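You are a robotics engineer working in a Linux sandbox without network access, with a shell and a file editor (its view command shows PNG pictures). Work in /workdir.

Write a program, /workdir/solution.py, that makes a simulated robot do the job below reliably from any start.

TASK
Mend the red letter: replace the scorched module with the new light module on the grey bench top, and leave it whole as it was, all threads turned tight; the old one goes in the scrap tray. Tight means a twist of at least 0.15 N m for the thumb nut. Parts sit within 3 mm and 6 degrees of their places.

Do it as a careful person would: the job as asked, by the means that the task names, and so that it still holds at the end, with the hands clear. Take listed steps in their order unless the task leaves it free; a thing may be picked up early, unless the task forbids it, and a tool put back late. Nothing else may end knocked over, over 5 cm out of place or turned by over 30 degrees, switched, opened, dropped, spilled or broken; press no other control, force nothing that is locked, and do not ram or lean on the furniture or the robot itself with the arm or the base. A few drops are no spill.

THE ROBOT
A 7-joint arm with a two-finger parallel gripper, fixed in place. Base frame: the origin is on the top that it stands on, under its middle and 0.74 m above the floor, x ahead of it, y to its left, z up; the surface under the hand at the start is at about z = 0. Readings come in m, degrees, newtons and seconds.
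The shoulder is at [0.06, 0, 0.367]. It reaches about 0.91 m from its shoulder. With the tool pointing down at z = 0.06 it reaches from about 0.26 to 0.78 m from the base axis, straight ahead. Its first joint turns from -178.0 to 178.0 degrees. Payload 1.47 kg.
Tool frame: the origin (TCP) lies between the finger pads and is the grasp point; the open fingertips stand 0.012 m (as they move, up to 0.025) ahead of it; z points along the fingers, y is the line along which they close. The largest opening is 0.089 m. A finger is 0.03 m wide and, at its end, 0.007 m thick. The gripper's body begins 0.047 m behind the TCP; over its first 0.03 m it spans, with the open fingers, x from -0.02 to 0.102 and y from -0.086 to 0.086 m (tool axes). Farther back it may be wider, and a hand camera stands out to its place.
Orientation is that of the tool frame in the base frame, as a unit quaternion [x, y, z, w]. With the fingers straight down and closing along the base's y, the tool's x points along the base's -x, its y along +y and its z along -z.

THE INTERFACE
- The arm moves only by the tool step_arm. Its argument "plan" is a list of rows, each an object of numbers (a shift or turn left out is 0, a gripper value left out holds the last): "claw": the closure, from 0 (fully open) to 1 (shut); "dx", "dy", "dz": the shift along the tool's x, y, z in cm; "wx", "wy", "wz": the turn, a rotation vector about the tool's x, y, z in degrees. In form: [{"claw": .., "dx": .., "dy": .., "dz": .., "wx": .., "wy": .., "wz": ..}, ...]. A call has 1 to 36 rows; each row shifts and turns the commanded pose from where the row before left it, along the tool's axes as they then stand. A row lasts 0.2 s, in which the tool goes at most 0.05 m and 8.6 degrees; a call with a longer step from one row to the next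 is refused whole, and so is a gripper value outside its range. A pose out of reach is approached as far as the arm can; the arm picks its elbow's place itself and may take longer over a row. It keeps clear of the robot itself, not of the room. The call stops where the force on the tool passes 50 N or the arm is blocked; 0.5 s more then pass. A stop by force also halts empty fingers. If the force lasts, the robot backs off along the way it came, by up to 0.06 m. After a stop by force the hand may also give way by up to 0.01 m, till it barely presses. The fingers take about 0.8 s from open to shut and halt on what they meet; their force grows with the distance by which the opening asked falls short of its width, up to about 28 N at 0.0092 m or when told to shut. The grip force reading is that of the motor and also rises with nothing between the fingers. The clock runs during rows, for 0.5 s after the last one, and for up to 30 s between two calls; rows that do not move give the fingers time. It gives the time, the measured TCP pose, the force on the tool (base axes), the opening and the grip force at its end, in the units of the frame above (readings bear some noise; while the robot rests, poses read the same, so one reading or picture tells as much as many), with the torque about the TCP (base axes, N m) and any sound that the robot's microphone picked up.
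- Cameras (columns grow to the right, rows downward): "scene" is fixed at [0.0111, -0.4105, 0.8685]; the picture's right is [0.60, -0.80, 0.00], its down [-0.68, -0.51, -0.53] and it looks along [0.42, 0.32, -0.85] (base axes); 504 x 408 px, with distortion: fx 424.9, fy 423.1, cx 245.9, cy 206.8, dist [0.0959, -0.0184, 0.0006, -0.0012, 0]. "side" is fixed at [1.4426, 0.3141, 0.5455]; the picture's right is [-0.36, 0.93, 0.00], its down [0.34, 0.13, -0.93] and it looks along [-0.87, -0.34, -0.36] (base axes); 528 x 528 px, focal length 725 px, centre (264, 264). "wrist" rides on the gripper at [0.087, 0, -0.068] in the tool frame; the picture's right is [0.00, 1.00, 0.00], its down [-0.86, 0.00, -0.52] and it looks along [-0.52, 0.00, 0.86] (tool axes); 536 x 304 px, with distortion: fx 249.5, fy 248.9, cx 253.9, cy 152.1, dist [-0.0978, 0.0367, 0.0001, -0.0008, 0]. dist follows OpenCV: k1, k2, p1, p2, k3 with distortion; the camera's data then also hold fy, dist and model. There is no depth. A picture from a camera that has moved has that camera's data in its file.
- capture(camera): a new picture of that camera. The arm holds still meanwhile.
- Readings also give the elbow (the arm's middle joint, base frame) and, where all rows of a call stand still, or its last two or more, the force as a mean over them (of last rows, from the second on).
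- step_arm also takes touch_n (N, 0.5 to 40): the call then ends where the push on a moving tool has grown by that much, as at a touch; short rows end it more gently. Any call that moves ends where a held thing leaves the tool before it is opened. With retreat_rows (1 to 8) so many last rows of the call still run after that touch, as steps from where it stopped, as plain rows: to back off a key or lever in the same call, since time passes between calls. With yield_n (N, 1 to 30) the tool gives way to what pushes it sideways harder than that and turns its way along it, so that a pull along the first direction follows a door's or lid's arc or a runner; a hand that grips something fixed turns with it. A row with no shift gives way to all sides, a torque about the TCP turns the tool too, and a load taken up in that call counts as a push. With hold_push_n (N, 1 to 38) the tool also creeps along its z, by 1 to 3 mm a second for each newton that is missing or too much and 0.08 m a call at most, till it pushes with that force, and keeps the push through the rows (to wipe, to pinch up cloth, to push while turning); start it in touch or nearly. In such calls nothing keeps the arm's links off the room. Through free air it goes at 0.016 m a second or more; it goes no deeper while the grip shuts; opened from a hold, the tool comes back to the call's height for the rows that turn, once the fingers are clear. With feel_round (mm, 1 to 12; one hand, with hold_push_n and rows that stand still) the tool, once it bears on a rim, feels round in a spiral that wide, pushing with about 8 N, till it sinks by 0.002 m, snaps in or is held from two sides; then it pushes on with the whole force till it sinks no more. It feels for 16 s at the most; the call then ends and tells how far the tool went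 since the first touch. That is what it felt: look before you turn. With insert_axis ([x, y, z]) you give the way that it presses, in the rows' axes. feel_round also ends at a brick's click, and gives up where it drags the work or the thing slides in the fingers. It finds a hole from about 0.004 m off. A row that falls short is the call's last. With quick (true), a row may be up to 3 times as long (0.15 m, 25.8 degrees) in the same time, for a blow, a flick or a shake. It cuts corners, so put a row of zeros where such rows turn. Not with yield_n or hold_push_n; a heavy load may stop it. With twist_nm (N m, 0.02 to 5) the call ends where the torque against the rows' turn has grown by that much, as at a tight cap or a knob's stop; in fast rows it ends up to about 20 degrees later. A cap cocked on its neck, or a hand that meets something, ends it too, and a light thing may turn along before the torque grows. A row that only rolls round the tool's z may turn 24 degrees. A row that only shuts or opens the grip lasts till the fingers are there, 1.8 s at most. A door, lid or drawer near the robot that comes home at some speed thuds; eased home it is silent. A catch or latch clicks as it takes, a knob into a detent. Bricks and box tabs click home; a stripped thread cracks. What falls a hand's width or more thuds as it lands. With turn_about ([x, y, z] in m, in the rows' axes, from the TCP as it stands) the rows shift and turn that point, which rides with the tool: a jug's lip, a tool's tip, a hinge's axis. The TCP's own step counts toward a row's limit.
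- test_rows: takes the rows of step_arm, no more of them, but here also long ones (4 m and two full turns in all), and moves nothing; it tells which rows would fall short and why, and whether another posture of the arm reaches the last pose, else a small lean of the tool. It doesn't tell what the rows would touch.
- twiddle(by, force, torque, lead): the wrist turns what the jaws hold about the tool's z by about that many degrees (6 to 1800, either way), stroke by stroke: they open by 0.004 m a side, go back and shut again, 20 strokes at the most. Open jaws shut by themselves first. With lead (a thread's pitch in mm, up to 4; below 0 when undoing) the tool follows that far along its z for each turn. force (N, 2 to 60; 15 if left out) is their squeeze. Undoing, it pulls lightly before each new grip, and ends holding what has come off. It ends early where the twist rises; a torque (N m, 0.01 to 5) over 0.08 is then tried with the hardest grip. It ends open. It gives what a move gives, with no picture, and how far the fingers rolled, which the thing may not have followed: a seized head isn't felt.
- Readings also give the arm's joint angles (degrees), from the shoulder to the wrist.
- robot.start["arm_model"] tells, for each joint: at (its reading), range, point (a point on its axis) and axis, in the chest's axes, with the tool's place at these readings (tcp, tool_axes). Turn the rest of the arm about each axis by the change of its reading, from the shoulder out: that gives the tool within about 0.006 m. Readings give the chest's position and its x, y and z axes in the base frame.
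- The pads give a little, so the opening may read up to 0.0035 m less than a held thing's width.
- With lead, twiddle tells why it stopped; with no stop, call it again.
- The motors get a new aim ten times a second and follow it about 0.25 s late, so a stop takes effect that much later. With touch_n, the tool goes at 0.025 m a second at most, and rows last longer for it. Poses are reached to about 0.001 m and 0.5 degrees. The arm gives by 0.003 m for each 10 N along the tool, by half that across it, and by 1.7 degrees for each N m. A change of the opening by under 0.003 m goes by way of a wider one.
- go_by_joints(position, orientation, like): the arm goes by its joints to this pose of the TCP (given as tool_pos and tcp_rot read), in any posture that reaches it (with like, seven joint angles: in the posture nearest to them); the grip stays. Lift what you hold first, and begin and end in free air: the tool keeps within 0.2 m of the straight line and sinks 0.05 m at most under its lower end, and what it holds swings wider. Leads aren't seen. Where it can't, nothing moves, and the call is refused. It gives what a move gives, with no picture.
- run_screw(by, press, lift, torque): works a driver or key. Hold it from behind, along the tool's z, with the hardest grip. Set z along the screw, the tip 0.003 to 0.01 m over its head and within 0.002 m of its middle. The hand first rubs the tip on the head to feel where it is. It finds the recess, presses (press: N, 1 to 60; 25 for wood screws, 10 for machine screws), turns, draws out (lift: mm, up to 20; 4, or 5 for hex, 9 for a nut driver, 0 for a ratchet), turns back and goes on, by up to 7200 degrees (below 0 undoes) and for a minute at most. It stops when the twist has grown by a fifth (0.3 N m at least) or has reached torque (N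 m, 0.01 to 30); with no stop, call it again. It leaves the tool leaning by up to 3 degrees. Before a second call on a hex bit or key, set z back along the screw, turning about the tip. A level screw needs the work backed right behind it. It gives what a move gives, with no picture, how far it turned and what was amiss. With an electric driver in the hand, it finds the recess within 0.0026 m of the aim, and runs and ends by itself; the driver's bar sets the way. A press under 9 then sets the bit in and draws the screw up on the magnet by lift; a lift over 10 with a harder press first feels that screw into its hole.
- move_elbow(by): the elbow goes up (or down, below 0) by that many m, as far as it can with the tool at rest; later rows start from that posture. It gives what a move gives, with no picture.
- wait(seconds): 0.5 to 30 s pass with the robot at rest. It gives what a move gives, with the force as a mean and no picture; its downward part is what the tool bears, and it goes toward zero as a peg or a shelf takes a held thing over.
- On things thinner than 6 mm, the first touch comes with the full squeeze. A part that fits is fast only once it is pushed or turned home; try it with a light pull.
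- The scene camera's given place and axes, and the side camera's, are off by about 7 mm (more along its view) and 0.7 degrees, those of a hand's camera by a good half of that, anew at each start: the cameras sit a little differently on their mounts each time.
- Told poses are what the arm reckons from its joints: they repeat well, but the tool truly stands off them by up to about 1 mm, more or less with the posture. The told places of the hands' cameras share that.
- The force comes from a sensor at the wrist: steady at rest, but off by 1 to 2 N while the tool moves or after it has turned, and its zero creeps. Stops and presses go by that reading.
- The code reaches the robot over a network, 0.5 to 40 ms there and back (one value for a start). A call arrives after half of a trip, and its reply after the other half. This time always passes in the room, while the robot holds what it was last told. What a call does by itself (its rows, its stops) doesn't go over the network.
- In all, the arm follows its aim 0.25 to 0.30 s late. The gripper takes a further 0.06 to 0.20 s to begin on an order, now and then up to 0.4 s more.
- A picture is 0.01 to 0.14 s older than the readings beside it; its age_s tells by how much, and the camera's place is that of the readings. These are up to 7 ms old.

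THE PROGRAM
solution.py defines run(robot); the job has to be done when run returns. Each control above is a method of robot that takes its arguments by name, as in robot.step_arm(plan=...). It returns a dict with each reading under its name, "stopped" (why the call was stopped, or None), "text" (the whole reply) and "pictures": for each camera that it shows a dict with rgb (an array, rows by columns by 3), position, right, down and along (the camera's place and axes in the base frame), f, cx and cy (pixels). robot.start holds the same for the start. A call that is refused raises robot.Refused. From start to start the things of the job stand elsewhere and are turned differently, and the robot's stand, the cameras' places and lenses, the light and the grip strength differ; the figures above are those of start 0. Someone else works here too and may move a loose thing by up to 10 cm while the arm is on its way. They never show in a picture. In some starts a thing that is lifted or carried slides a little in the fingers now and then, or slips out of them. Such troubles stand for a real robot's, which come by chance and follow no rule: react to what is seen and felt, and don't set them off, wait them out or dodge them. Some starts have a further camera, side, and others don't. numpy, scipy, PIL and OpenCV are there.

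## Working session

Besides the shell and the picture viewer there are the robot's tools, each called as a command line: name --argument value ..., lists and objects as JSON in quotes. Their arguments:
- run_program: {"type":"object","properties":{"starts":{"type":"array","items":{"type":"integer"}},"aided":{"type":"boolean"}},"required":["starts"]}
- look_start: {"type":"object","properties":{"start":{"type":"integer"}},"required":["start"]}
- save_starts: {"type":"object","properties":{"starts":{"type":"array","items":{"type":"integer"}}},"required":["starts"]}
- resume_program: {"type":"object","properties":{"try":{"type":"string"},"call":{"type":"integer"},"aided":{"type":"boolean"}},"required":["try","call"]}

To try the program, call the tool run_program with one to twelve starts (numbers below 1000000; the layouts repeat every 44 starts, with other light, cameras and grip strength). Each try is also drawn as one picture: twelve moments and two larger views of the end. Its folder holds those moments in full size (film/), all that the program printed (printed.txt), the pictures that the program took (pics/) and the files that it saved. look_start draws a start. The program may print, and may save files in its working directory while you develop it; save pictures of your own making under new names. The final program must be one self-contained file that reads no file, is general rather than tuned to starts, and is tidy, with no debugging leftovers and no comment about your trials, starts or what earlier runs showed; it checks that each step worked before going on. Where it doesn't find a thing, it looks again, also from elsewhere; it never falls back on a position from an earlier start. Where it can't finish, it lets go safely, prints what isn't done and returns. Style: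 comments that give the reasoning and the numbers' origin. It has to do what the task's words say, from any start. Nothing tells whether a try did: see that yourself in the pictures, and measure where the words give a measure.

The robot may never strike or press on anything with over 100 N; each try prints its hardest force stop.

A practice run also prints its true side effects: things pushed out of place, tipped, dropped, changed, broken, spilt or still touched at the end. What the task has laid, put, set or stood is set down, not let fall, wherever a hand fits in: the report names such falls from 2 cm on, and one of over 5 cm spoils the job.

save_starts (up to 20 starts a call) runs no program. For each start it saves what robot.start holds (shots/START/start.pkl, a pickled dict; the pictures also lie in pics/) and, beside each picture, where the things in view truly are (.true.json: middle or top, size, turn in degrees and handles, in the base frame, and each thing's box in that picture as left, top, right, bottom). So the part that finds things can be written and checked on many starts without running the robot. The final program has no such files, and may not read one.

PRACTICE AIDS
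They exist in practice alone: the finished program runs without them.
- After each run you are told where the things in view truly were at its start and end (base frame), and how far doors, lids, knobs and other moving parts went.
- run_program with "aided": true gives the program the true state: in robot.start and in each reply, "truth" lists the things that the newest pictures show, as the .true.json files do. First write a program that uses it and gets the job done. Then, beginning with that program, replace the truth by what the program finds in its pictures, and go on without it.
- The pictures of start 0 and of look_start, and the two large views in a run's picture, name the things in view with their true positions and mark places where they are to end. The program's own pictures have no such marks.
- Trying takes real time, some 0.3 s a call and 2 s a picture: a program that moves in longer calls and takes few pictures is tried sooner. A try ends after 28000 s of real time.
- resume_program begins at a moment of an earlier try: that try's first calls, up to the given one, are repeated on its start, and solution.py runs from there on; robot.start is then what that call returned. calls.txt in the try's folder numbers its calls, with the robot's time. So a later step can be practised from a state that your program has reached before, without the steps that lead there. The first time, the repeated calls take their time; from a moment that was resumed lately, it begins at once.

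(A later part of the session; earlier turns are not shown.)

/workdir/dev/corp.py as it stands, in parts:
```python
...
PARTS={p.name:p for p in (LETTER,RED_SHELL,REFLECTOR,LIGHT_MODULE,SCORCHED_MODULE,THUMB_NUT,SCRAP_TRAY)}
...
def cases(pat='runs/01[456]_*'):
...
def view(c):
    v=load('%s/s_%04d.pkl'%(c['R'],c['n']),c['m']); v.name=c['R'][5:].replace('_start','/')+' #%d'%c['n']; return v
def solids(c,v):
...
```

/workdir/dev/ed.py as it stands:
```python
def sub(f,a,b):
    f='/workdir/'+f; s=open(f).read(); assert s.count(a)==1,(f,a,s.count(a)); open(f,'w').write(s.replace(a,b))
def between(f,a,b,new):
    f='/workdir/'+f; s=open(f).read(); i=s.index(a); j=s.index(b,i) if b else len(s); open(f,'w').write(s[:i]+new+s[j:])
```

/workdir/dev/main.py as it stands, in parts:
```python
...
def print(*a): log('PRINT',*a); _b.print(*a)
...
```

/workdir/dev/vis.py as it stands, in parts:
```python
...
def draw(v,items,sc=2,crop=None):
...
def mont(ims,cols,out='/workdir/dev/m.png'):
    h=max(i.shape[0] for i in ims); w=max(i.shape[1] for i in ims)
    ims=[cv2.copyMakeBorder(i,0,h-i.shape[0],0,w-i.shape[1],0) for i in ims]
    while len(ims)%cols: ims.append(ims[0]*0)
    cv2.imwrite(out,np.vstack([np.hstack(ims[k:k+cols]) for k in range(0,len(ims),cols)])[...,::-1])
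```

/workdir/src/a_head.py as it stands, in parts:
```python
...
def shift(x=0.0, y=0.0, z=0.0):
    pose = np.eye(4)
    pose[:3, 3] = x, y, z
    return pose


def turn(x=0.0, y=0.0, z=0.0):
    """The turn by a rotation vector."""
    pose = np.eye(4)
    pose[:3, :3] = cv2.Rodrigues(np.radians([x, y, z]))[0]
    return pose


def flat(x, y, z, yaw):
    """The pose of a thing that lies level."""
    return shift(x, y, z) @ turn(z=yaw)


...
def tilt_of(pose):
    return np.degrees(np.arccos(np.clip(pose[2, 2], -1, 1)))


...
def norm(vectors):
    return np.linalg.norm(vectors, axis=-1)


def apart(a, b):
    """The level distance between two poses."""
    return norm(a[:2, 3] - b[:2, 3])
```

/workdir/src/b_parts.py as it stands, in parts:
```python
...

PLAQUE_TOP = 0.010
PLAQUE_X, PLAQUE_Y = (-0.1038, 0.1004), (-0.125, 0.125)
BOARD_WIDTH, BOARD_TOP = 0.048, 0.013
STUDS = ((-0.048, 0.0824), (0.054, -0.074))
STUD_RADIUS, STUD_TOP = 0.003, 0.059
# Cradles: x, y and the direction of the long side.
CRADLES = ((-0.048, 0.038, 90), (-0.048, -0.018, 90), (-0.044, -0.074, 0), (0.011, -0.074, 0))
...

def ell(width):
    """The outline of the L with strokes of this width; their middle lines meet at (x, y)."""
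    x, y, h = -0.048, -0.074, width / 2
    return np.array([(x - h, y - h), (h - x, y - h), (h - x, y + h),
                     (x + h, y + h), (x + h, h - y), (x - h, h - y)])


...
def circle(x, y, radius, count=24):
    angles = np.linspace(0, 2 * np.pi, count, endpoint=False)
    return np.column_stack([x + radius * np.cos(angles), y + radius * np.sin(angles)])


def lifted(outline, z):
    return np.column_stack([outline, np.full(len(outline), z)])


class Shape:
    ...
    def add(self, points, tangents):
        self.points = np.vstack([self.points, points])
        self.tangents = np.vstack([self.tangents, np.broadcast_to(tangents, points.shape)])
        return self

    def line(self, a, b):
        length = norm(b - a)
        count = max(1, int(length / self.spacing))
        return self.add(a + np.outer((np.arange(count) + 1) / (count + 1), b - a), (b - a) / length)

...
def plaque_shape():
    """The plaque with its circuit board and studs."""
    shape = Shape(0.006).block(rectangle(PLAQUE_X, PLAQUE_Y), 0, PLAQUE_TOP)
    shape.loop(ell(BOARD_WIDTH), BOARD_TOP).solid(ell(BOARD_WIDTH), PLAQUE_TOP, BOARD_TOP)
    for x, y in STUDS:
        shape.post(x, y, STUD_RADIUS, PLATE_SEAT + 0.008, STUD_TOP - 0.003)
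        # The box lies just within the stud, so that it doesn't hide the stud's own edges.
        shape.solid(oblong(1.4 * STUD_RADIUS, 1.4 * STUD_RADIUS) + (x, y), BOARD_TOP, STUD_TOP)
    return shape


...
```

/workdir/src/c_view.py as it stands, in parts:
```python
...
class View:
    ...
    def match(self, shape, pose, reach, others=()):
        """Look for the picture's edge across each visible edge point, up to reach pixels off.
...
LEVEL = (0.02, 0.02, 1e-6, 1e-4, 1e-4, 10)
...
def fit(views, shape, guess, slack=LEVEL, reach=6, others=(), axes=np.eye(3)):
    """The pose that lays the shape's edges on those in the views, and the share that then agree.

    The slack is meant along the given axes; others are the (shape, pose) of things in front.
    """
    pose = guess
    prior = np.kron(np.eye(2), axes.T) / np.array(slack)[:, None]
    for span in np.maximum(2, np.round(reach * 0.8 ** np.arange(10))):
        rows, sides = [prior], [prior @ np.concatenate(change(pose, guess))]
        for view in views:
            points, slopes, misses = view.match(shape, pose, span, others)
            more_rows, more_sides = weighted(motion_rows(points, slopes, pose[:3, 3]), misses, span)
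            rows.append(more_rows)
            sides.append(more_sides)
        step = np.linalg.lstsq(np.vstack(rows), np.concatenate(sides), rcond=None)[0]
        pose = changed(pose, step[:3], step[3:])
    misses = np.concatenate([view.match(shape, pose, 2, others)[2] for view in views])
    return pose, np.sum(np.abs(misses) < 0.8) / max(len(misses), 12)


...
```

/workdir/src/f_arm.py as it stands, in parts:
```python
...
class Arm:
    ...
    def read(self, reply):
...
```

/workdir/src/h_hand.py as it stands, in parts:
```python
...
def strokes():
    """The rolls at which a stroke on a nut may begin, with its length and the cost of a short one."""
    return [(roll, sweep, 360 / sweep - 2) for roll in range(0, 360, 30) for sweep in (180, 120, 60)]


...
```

View /workdir/dev/m.png

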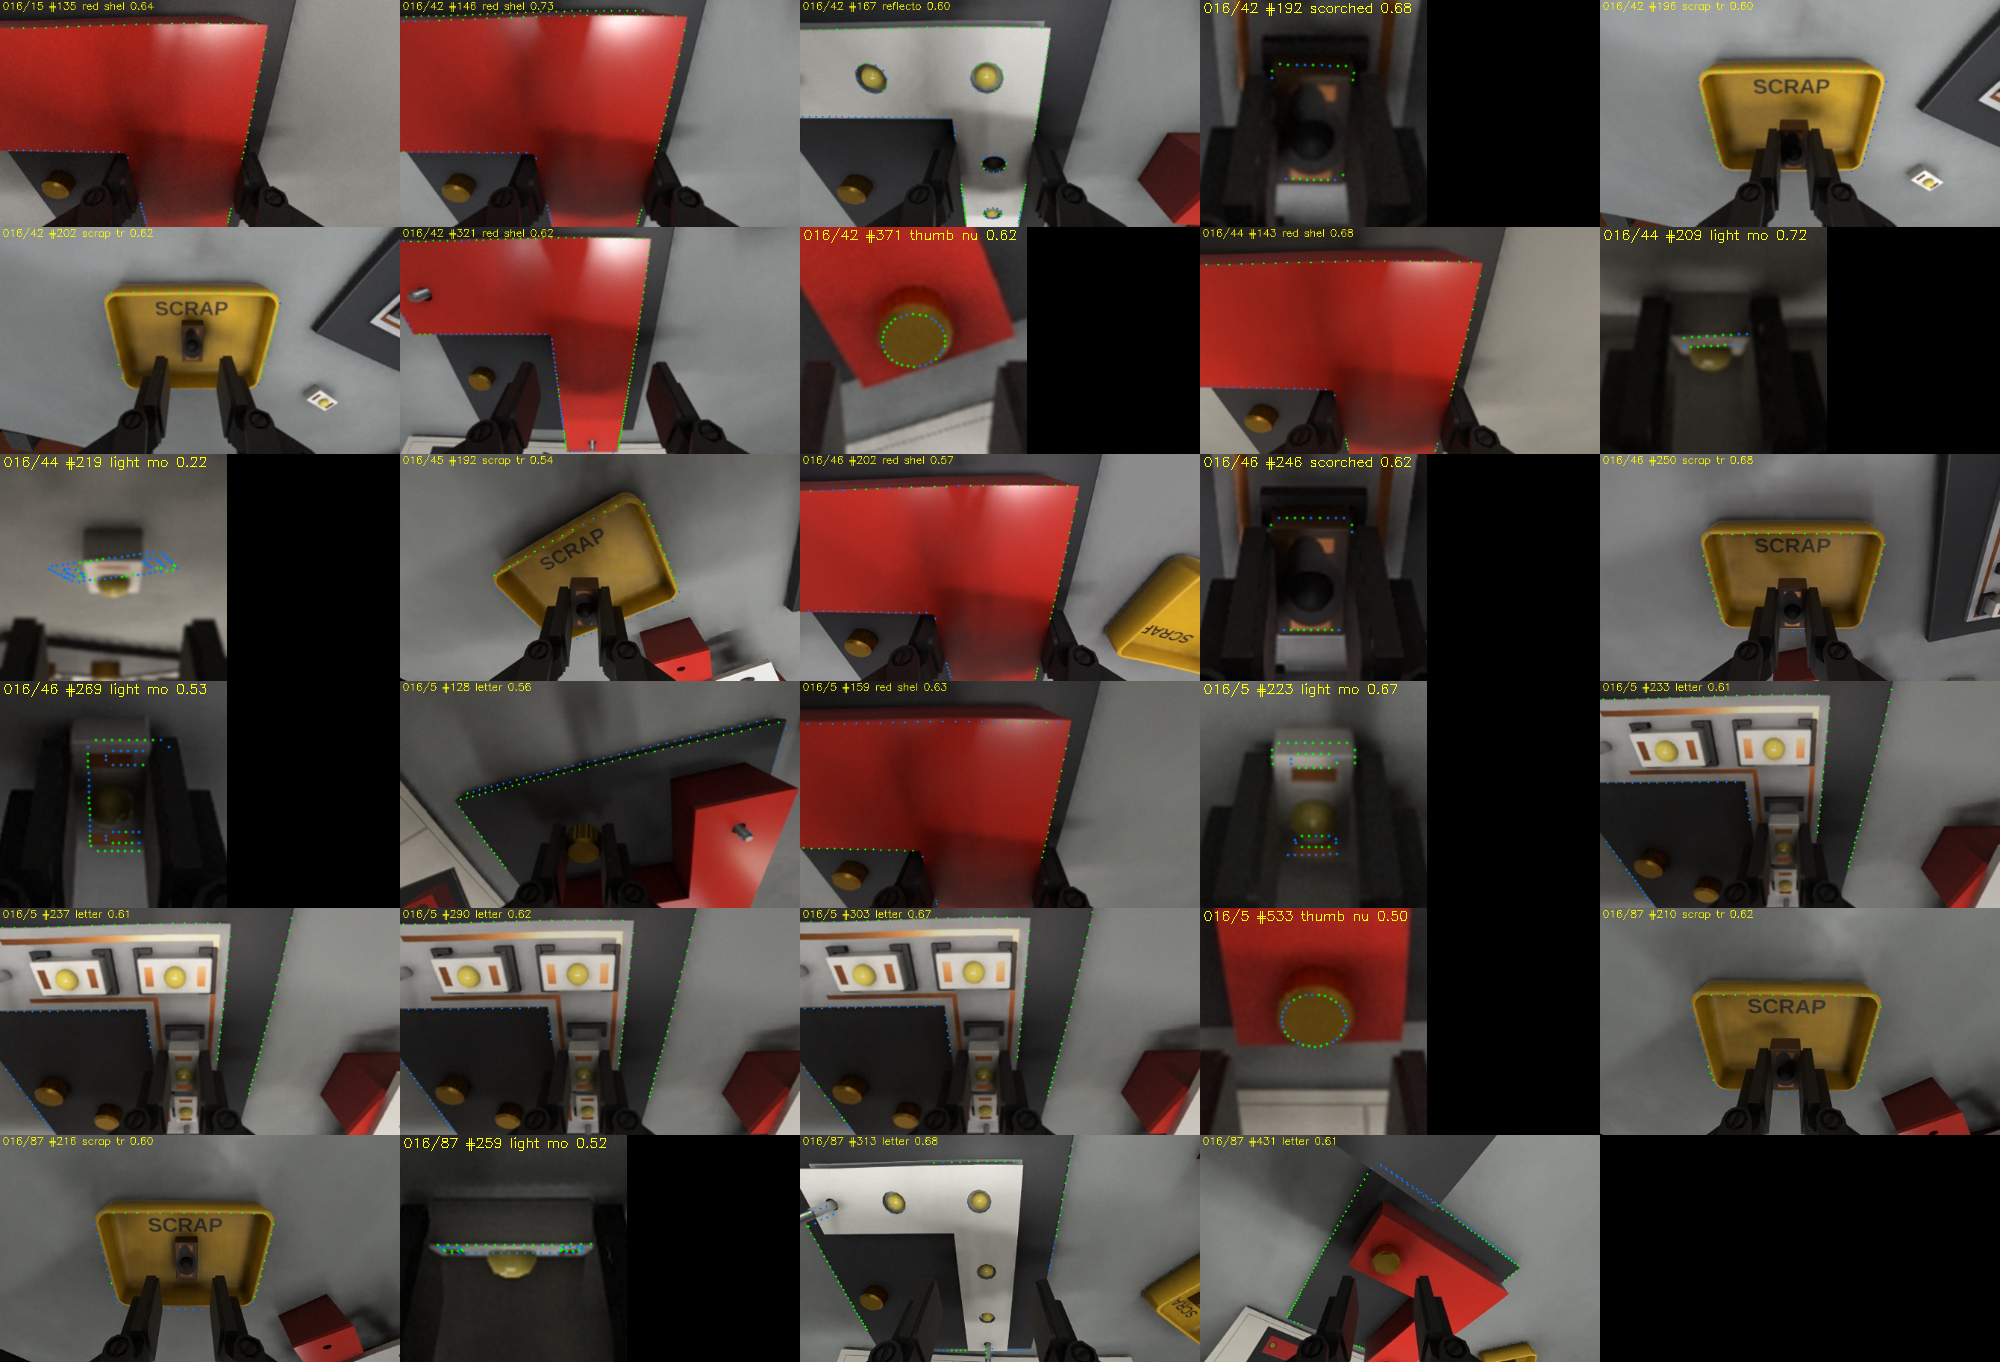

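```bash
cd /workdir && cp -r src /tmp/src_016 && cat > /tmp/e.py <<'E'
exec(open('/workdir/dev/ed.py').read())
sub('src/c_view.py','''    misses = np.concatenate([view.match(shape, pose, 2, others)[2] for view in views])
    return pose, np.sum(np.abs(misses) < 0.8) / max(len(misses), 12)
''','''    # An edge agrees within the grain of the picture (0.7 pixels) and the error of the sizes (0.5 mm).
    agree = np.concatenate([np.abs(misses) < np.hypot(0.7, 0.0005 * norm(slopes))
                            for _, slopes, misses in (view.match(shape, pose, 3, others) for view in views)])
    return pose, agree.sum() / max(len(agree), 12)
''')
sub('src/b_parts.py','''BOARD_WIDTH, BOARD_TOP = 0.048, 0.013
''','''BOARD_WIDTH, BOARD_TOP = 0.048, 0.013
# The edges of the board's two copper tracks, from the middle of the L's strokes.
TRACK_EDGES = (-0.0185, -0.0155, 0.0155, 0.0185)
''')
sub('src/b_parts.py','''def ell(width):
    """The outline of the L with strokes of this width; their middle lines meet at (x, y)."""
    x, y, h = -0.048, -0.074, width / 2
''','''def ell(width):
    """The outline of the L with strokes of this width."""
    (x, y), h = BEND, width / 2
''')
sub('src/b_parts.py','''PLAQUE_TOP = 0.010
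''','''# The middle lines of the L's two strokes meet here, and end as far on the other side of the origin.
BEND = (-0.048, -0.074)
PLAQUE_TOP = 0.010
''')
sub('src/b_parts.py','''PLAQUE_TOP, BOARD_TOP)
    for x, y in STUDS:''','''PLAQUE_TOP, BOARD_TOP)
    for x, y in np.add.outer(TRACK_EDGES, BEND):
        bend, *ends = lifted([(x, y), (x, -BEND[1]), (-BEND[0], y)], BOARD_TOP)
        shape.line(bend, ends[0]).line(bend, ends[1])
    for x, y in STUDS:''')
E
python /tmp/e.py
cat > dev/c1.py <<'E'
exec(open('/workdir/dev/corp.py').read())
rng=np.random.default_rng(0); out=[]
for c in cases('runs/01[56]_*'):
    v=view(c); s,me=solids(c,v); part=c['part']
    if tilt_of(v.tool)<170: continue
    if part is LETTER:
        t=[t for t in v.truth if t['name']=='letter plaque' and 'centre' in t]
        me=flat(*t[0]['centre'][:2],0,t[0]['yaw'])@shift(0.0017) if t else None
    if me is None: continue
    p,q=fit([v],part.shape,c['guess'],LEVEL,8,s)
    alts=[fit([v],part.shape,shift(x,y)@c['guess'],LEVEL,6,s) for x,y in circle(0,0,0.003,6)] if q<0.9 else []
    neg=[]
    for k in range(3):
        d=rng.uniform(0.012,0.05); a=rng.uniform(0,6.28); g=shift(d*np.cos(a),d*np.sin(a))@c['guess']@turn(z=rng.uniform(-10,10))
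        pn,qn=fit([v],part.shape,g,LEVEL,8,[(sh,g@inv(c['guess'])@T) for sh,T in s] if part is LETTER else s)
        if apart(pn,me)>0.004: neg.append(qn)
    out.append((part.name,v.name,q,apart(p,me)*1e3,[(round(b,2),round(apart(a,me)*1e3,1)) for a,b in alts],neg))
pickle.dump(out,open('/tmp/c1.pkl','wb'))
for n in PARTS:
    o=[x for x in out if x[0]==n]; neg=sum((x[5] for x in o),[])
    print(n,len(o),'share',np.percentile([x[2] for x in o],[0,5,25,50]),'err',np.percentile([x[3] for x in o],[50,95,100]),'neg',np.percentile(neg,[50,90,97,100]))
for x in out:
    if x[2]<0.75 or x[3]>2.2: print(x[:2],'%.2f %.1f'%x[2:4],[(float(a),float(b)) for a,b in x[4]])
E
time OMP_NUM_THREADS=1 python dev/c1.py
```

```text
letter 238 share [0.62 0.74 0.95 1.  ] err [ 1.12  6.12 31.08] neg [0.19 0.42 0.67 1.  ]
red shell 89 share [0.8  0.9  0.98 1.  ] err [0.98 1.77 2.12] neg [0.11 0.37 0.62 0.84]
reflector plate 67 share [0.89 0.95 0.99 1.  ] err [0.89 1.58 1.87] neg [0.15 0.28 0.42 0.59]
light module 33 share [0.6  0.7  0.98 1.  ] err [0.92 3.89 4.63] neg [0.22 0.42 0.61 0.95]
scorched module 35 share [0.8  0.83 0.89 0.94] err [1.02 2.53 5.6 ] neg [0.37 0.57 0.68 0.85]
thumb nut 92 share [0.44 0.81 0.88 0.94] err [0.84 1.89 3.4 ] neg [0.19 0.37 0.44 0.56]
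scrap tray 23 share [0.56 0.64 0.79 0.85] err [1.41 3.54 3.8 ] neg [0.2  0.32 0.44 0.48]
('letter', '016/15 #386') 0.85 31.1 [(0.56, 30.0), (0.57, 22.9), (0.41, 28.4), (0.85, 31.5), (0.85, 31.5), (0.88, 19.7)]
('letter', '016/15 #413') 0.67 2.3 [(0.58, 4.7), (0.67, 2.4), (0.67, 0.5), (0.67, 0.1), (0.67, 2.7), (0.67, 5.1)]
('thumb nut', '016/15 #428') 1.00 2.3 []
('thumb nut', '016/15 #475') 0.44 3.4 [(0.47, 3.6), (0.5, 3.7), (0.94, 1.5), (0.97, 1.6), (0.94, 1.6), (0.5, 3.4)]
('letter', '016/15 #525') 1.00 2.3 []
('scorched module', '016/42 #202') 0.81 5.6 [(0.54, 6.4), (0.63, 3.4), (0.94, 1.1), (0.94, 1.1), (0.81, 5.6), (0.81, 5.6)]
('thumb nut', '016/42 #371') 0.69 1.7 [(0.47, 2.8), (0.47, 2.3), (0.41, 1.5), (0.72, 1.7), (0.72, 1.7), (0.5, 2.2)]
('scrap tray', '016/44 #198') 0.93 3.0 []
('letter', '016/45 #120') 0.99 2.3 []
('scrap tray', '016/45 #192') 0.56 1.4 [(0.6, 4.1), (0.61, 4.5), (0.59, 2.8), (0.4, 1.7), (0.8, 2.4), (0.51, 5.3)]
('scrap tray', '016/45 #220') 0.63 1.5 [(0.73, 4.6), (0.73, 4.5), (0.66, 0.1), (0.6, 0.5), (0.68, 4.3), (0.46, 4.7)]
('scrap tray', '016/46 #250') 0.79 2.3 [(0.61, 4.0), (0.85, 4.1), (0.62, 4.6), (0.59, 3.0), (0.85, 0.7), (0.72, 0.6)]
('scrap tray', '016/46 #256') 0.79 3.8 [(0.6, 4.3), (0.79, 3.8), (0.6, 4.9), (0.6, 4.9), (0.83, 1.9), (0.64, 2.8)]
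('light module', '016/46 #352') 0.60 4.6 [(0.32, 7.3), (0.68, 4.2), (1.0, 0.8), (0.68, 2.7), (0.37, 6.3), (0.46, 6.7)]
('letter', '016/46 #529') 0.72 1.2 [(1.0, 1.0), (0.78, 1.5), (0.76, 1.5), (1.0, 1.0), (1.0, 1.0), (1.0, 1.0)]
('letter', '016/5 #247') 0.73 6.1 [(0.38, 7.2), (0.7, 3.6), (0.7, 3.6), (0.33, 6.2), (0.76, 9.0), (0.76, 9.0)]
('letter', '016/5 #253') 0.75 6.0 [(0.35, 7.0), (0.7, 3.6), (0.7, 3.6), (0.31, 6.2), (0.77, 8.9), (0.77, 8.9)]
('letter', '016/5 #258') 0.74 6.0 [(0.39, 6.9), (0.72, 3.5), (0.72, 3.5), (0.32, 6.1), (0.76, 8.9), (0.76, 8.8)]
('letter', '016/5 #264') 0.74 5.9 [(0.37, 7.0), (0.72, 3.5), (0.72, 3.5), (0.31, 6.1), (0.77, 8.8), (0.78, 8.8)]
('letter', '016/5 #268') 0.74 6.1 [(0.36, 7.0), (0.68, 3.6), (0.68, 3.6), (0.31, 6.3), (0.77, 9.0), (0.78, 9.0)]
('letter', '016/5 #273') 0.74 6.2 [(0.4, 7.2), (0.7, 3.8), (0.7, 3.8), (0.36, 6.4), (0.77, 9.2), (0.76, 9.2)]
('letter', '016/5 #277') 0.74 6.0 [(0.37, 7.0), (0.7, 3.5), (0.7, 3.5), (0.33, 6.1), (0.77, 8.9), (0.77, 8.9)]
('letter', '016/5 #281') 0.74 6.0 [(0.37, 6.9), (0.69, 3.5), (0.69, 3.5), (0.33, 6.2), (0.77, 8.8), (0.76, 8.8)]
('light module', '016/5 #312') 0.77 3.8 [(0.73, 7.6), (0.73, 7.6), (0.73, 7.6), (0.77, 3.8), (1.0, 0.6), (0.77, 3.8)]
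('light module', '016/5 #317') 0.79 4.0 [(0.59, 5.4), (0.62, 6.4), (0.79, 4.0), (1.0, 0.9), (1.0, 0.9), (1.0, 0.9)]
('light module', '016/5 #321') 0.61 3.5 [(0.57, 3.5), (0.56, 7.5), (0.47, 6.7), (0.45, 3.9), (0.87, 1.1), (0.6, 3.5)]
('letter', '016/5 #378') 0.79 6.2 [(0.8, 6.2), (0.69, 3.5), (0.69, 3.5), (0.8, 6.2), (0.81, 8.9), (0.81, 8.9)]
('letter', '016/5 #382') 0.77 6.3 [(0.77, 6.3), (0.77, 3.7), (0.77, 3.7), (0.77, 6.3), (0.81, 9.0), (0.81, 9.0)]
('letter', '016/5 #388') 0.83 6.3 [(0.83, 6.3), (0.9, 3.6), (0.9, 3.6), (0.83, 6.3), (0.9, 8.8), (0.9, 8.8)]
('letter', '016/5 #392') 0.79 6.1 [(0.79, 6.1), (0.72, 3.6), (0.72, 3.6), (0.79, 6.1), (0.87, 8.9), (0.87, 8.9)]
('letter', '016/5 #396') 0.80 6.2 [(0.75, 6.6), (0.7, 3.6), (0.7, 3.6), (0.79, 6.2), (0.89, 8.9), (0.89, 8.9)]
('letter', '016/5 #400') 0.84 6.0 [(0.84, 6.0), (0.71, 3.6), (0.71, 3.6), (0.84, 6.0), (0.86, 8.8), (0.86, 8.8)]
('letter', '016/5 #407') 0.78 6.1 [(0.78, 6.1), (0.63, 3.4), (0.63, 3.4), (0.78, 6.1), (0.87, 8.9), (0.87, 8.9)]
('letter', '016/5 #412') 0.78 6.2 [(0.78, 6.2), (0.87, 3.5), (0.87, 3.5), (0.78, 6.2), (0.89, 8.9), (0.89, 8.9)]
('letter', '016/5 #418') 0.81 6.3 [(0.81, 6.3), (0.76, 3.7), (0.76, 3.7), (0.81, 6.3), (0.84, 9.1), (0.84, 9.1)]
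('letter', '016/5 #422') 0.80 6.3 [(0.82, 6.3), (0.65, 3.6), (0.65, 3.6), (0.82, 6.3), (0.78, 9.0), (0.78, 9.0)]
('letter', '016/5 #426') 0.86 6.5 [(0.86, 6.5), (0.98, 4.1), (0.98, 4.1), (0.86, 6.5), (0.9, 9.1), (0.9, 9.1)]
('letter', '016/5 #433') 0.81 6.4 [(0.8, 6.4), (0.67, 3.8), (0.67, 3.8), (0.8, 6.4), (0.8, 9.1), (0.79, 9.1)]
('thumb nut', '016/5 #533') 0.53 0.7 [(0.44, 2.4), (0.41, 2.9), (0.38, 2.6), (0.56, 0.6), (0.59, 0.5), (0.59, 1.5)]
('scorched module', '016/75 #267') 0.80 4.6 [(0.93, 0.4), (0.78, 4.6), (0.81, 4.6), (0.59, 5.7), (0.63, 5.4), (0.93, 0.4)]
('letter', '016/8 #112') 0.72 1.0 [(0.73, 1.5), (0.47, 3.2), (0.56, 3.0), (0.73, 0.6), (0.71, 3.1), (0.59, 3.5)]
('scrap tray', '016/8 #191') 0.88 3.2 [(0.52, 3.1), (0.63, 2.8), (0.95, 1.3), (0.69, 4.0), (0.62, 4.6), (0.71, 5.5)]
('letter', '016/8 #333') 0.72 1.3 [(0.93, 1.3), (0.93, 1.3), (0.74, 1.5), (0.74, 1.5), (0.72, 1.5), (0.93, 1.3)]
('scrap tray', '016/87 #216') 0.69 3.6 [(0.56, 4.7), (0.76, 3.5), (0.6, 4.0), (0.62, 2.6), (0.81, 1.8), (0.64, 3.6)]
('letter', '016/87 #313') 0.74 0.2 [(0.74, 0.2), (0.82, 0.3), (0.64, 2.3), (0.68, 0.2), (0.8, 1.4), (0.74, 3.6)]
('letter', '016/87 #335') 1.00 2.6 []
('letter', '016/87 #384') 1.00 2.3 []
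('letter', '016/87 #431') 0.62 1.1 [(0.62, 1.1), (0.62, 1.2), (0.62, 1.2), (0.62, 1.1), (0.65, 0.8), (0.76, 0.9)]
real	0m59.592s
user	0m58.988s
sys	0m0.232s
```

```bash
cd /workdir && grep -h "fit \['TRAY'\]" runs/01[456]_*/log.txt | awk '{print $NF}' | sort | tr '\n' ' '; cat > /tmp/a.py <<'E'
exec(open('/workdir/dev/corp.py').read())
C=[c for c in cases('runs/01[56]_*') if c['part'] is SCRAP_TRAY]
ims=[]
for c in [C[k] for k in (6,10,12,20)]:
    v=view(c); s,me=solids(c,v)
    ims.append(draw(v,[(TRAY,me,s)],3,900)[100:800])
mont(ims,2)
E
python /tmp/a.py
```

```text
0.34 0.38 0.45 0.47 0.47 0.49 0.50 0.51 0.51 0.53 0.53 0.53 0.54 0.54 0.55 0.55 0.55 0.55 0.55 0.57 0.57 0.58 0.60 0.60 0.60 0.60 0.61 0.62 0.62 0.62 0.62 0.62 0.63 0.63 0.64 0.65 0.65 0.65 0.66 0.66 0.67 0.68 0.68 0.68 0.68 0.68 0.69 0.70 0.71 0.74 0.74 0.76 0.76 0.76 0.77 0.78 0.78 0.78 0.78 0.78 0.79 0.79 0.81 0.82 0.83 0.85 0.86 0.87 0.90 0.91 0.91 0.92 0.92 0.92 0.92 0.92 0.92 0.92 0.92 0.94 0.94 0.94 0.95 0.95 0.96 0.96 0.96 0.96 0.98 0.98 1.00 1.00 1.00 
```

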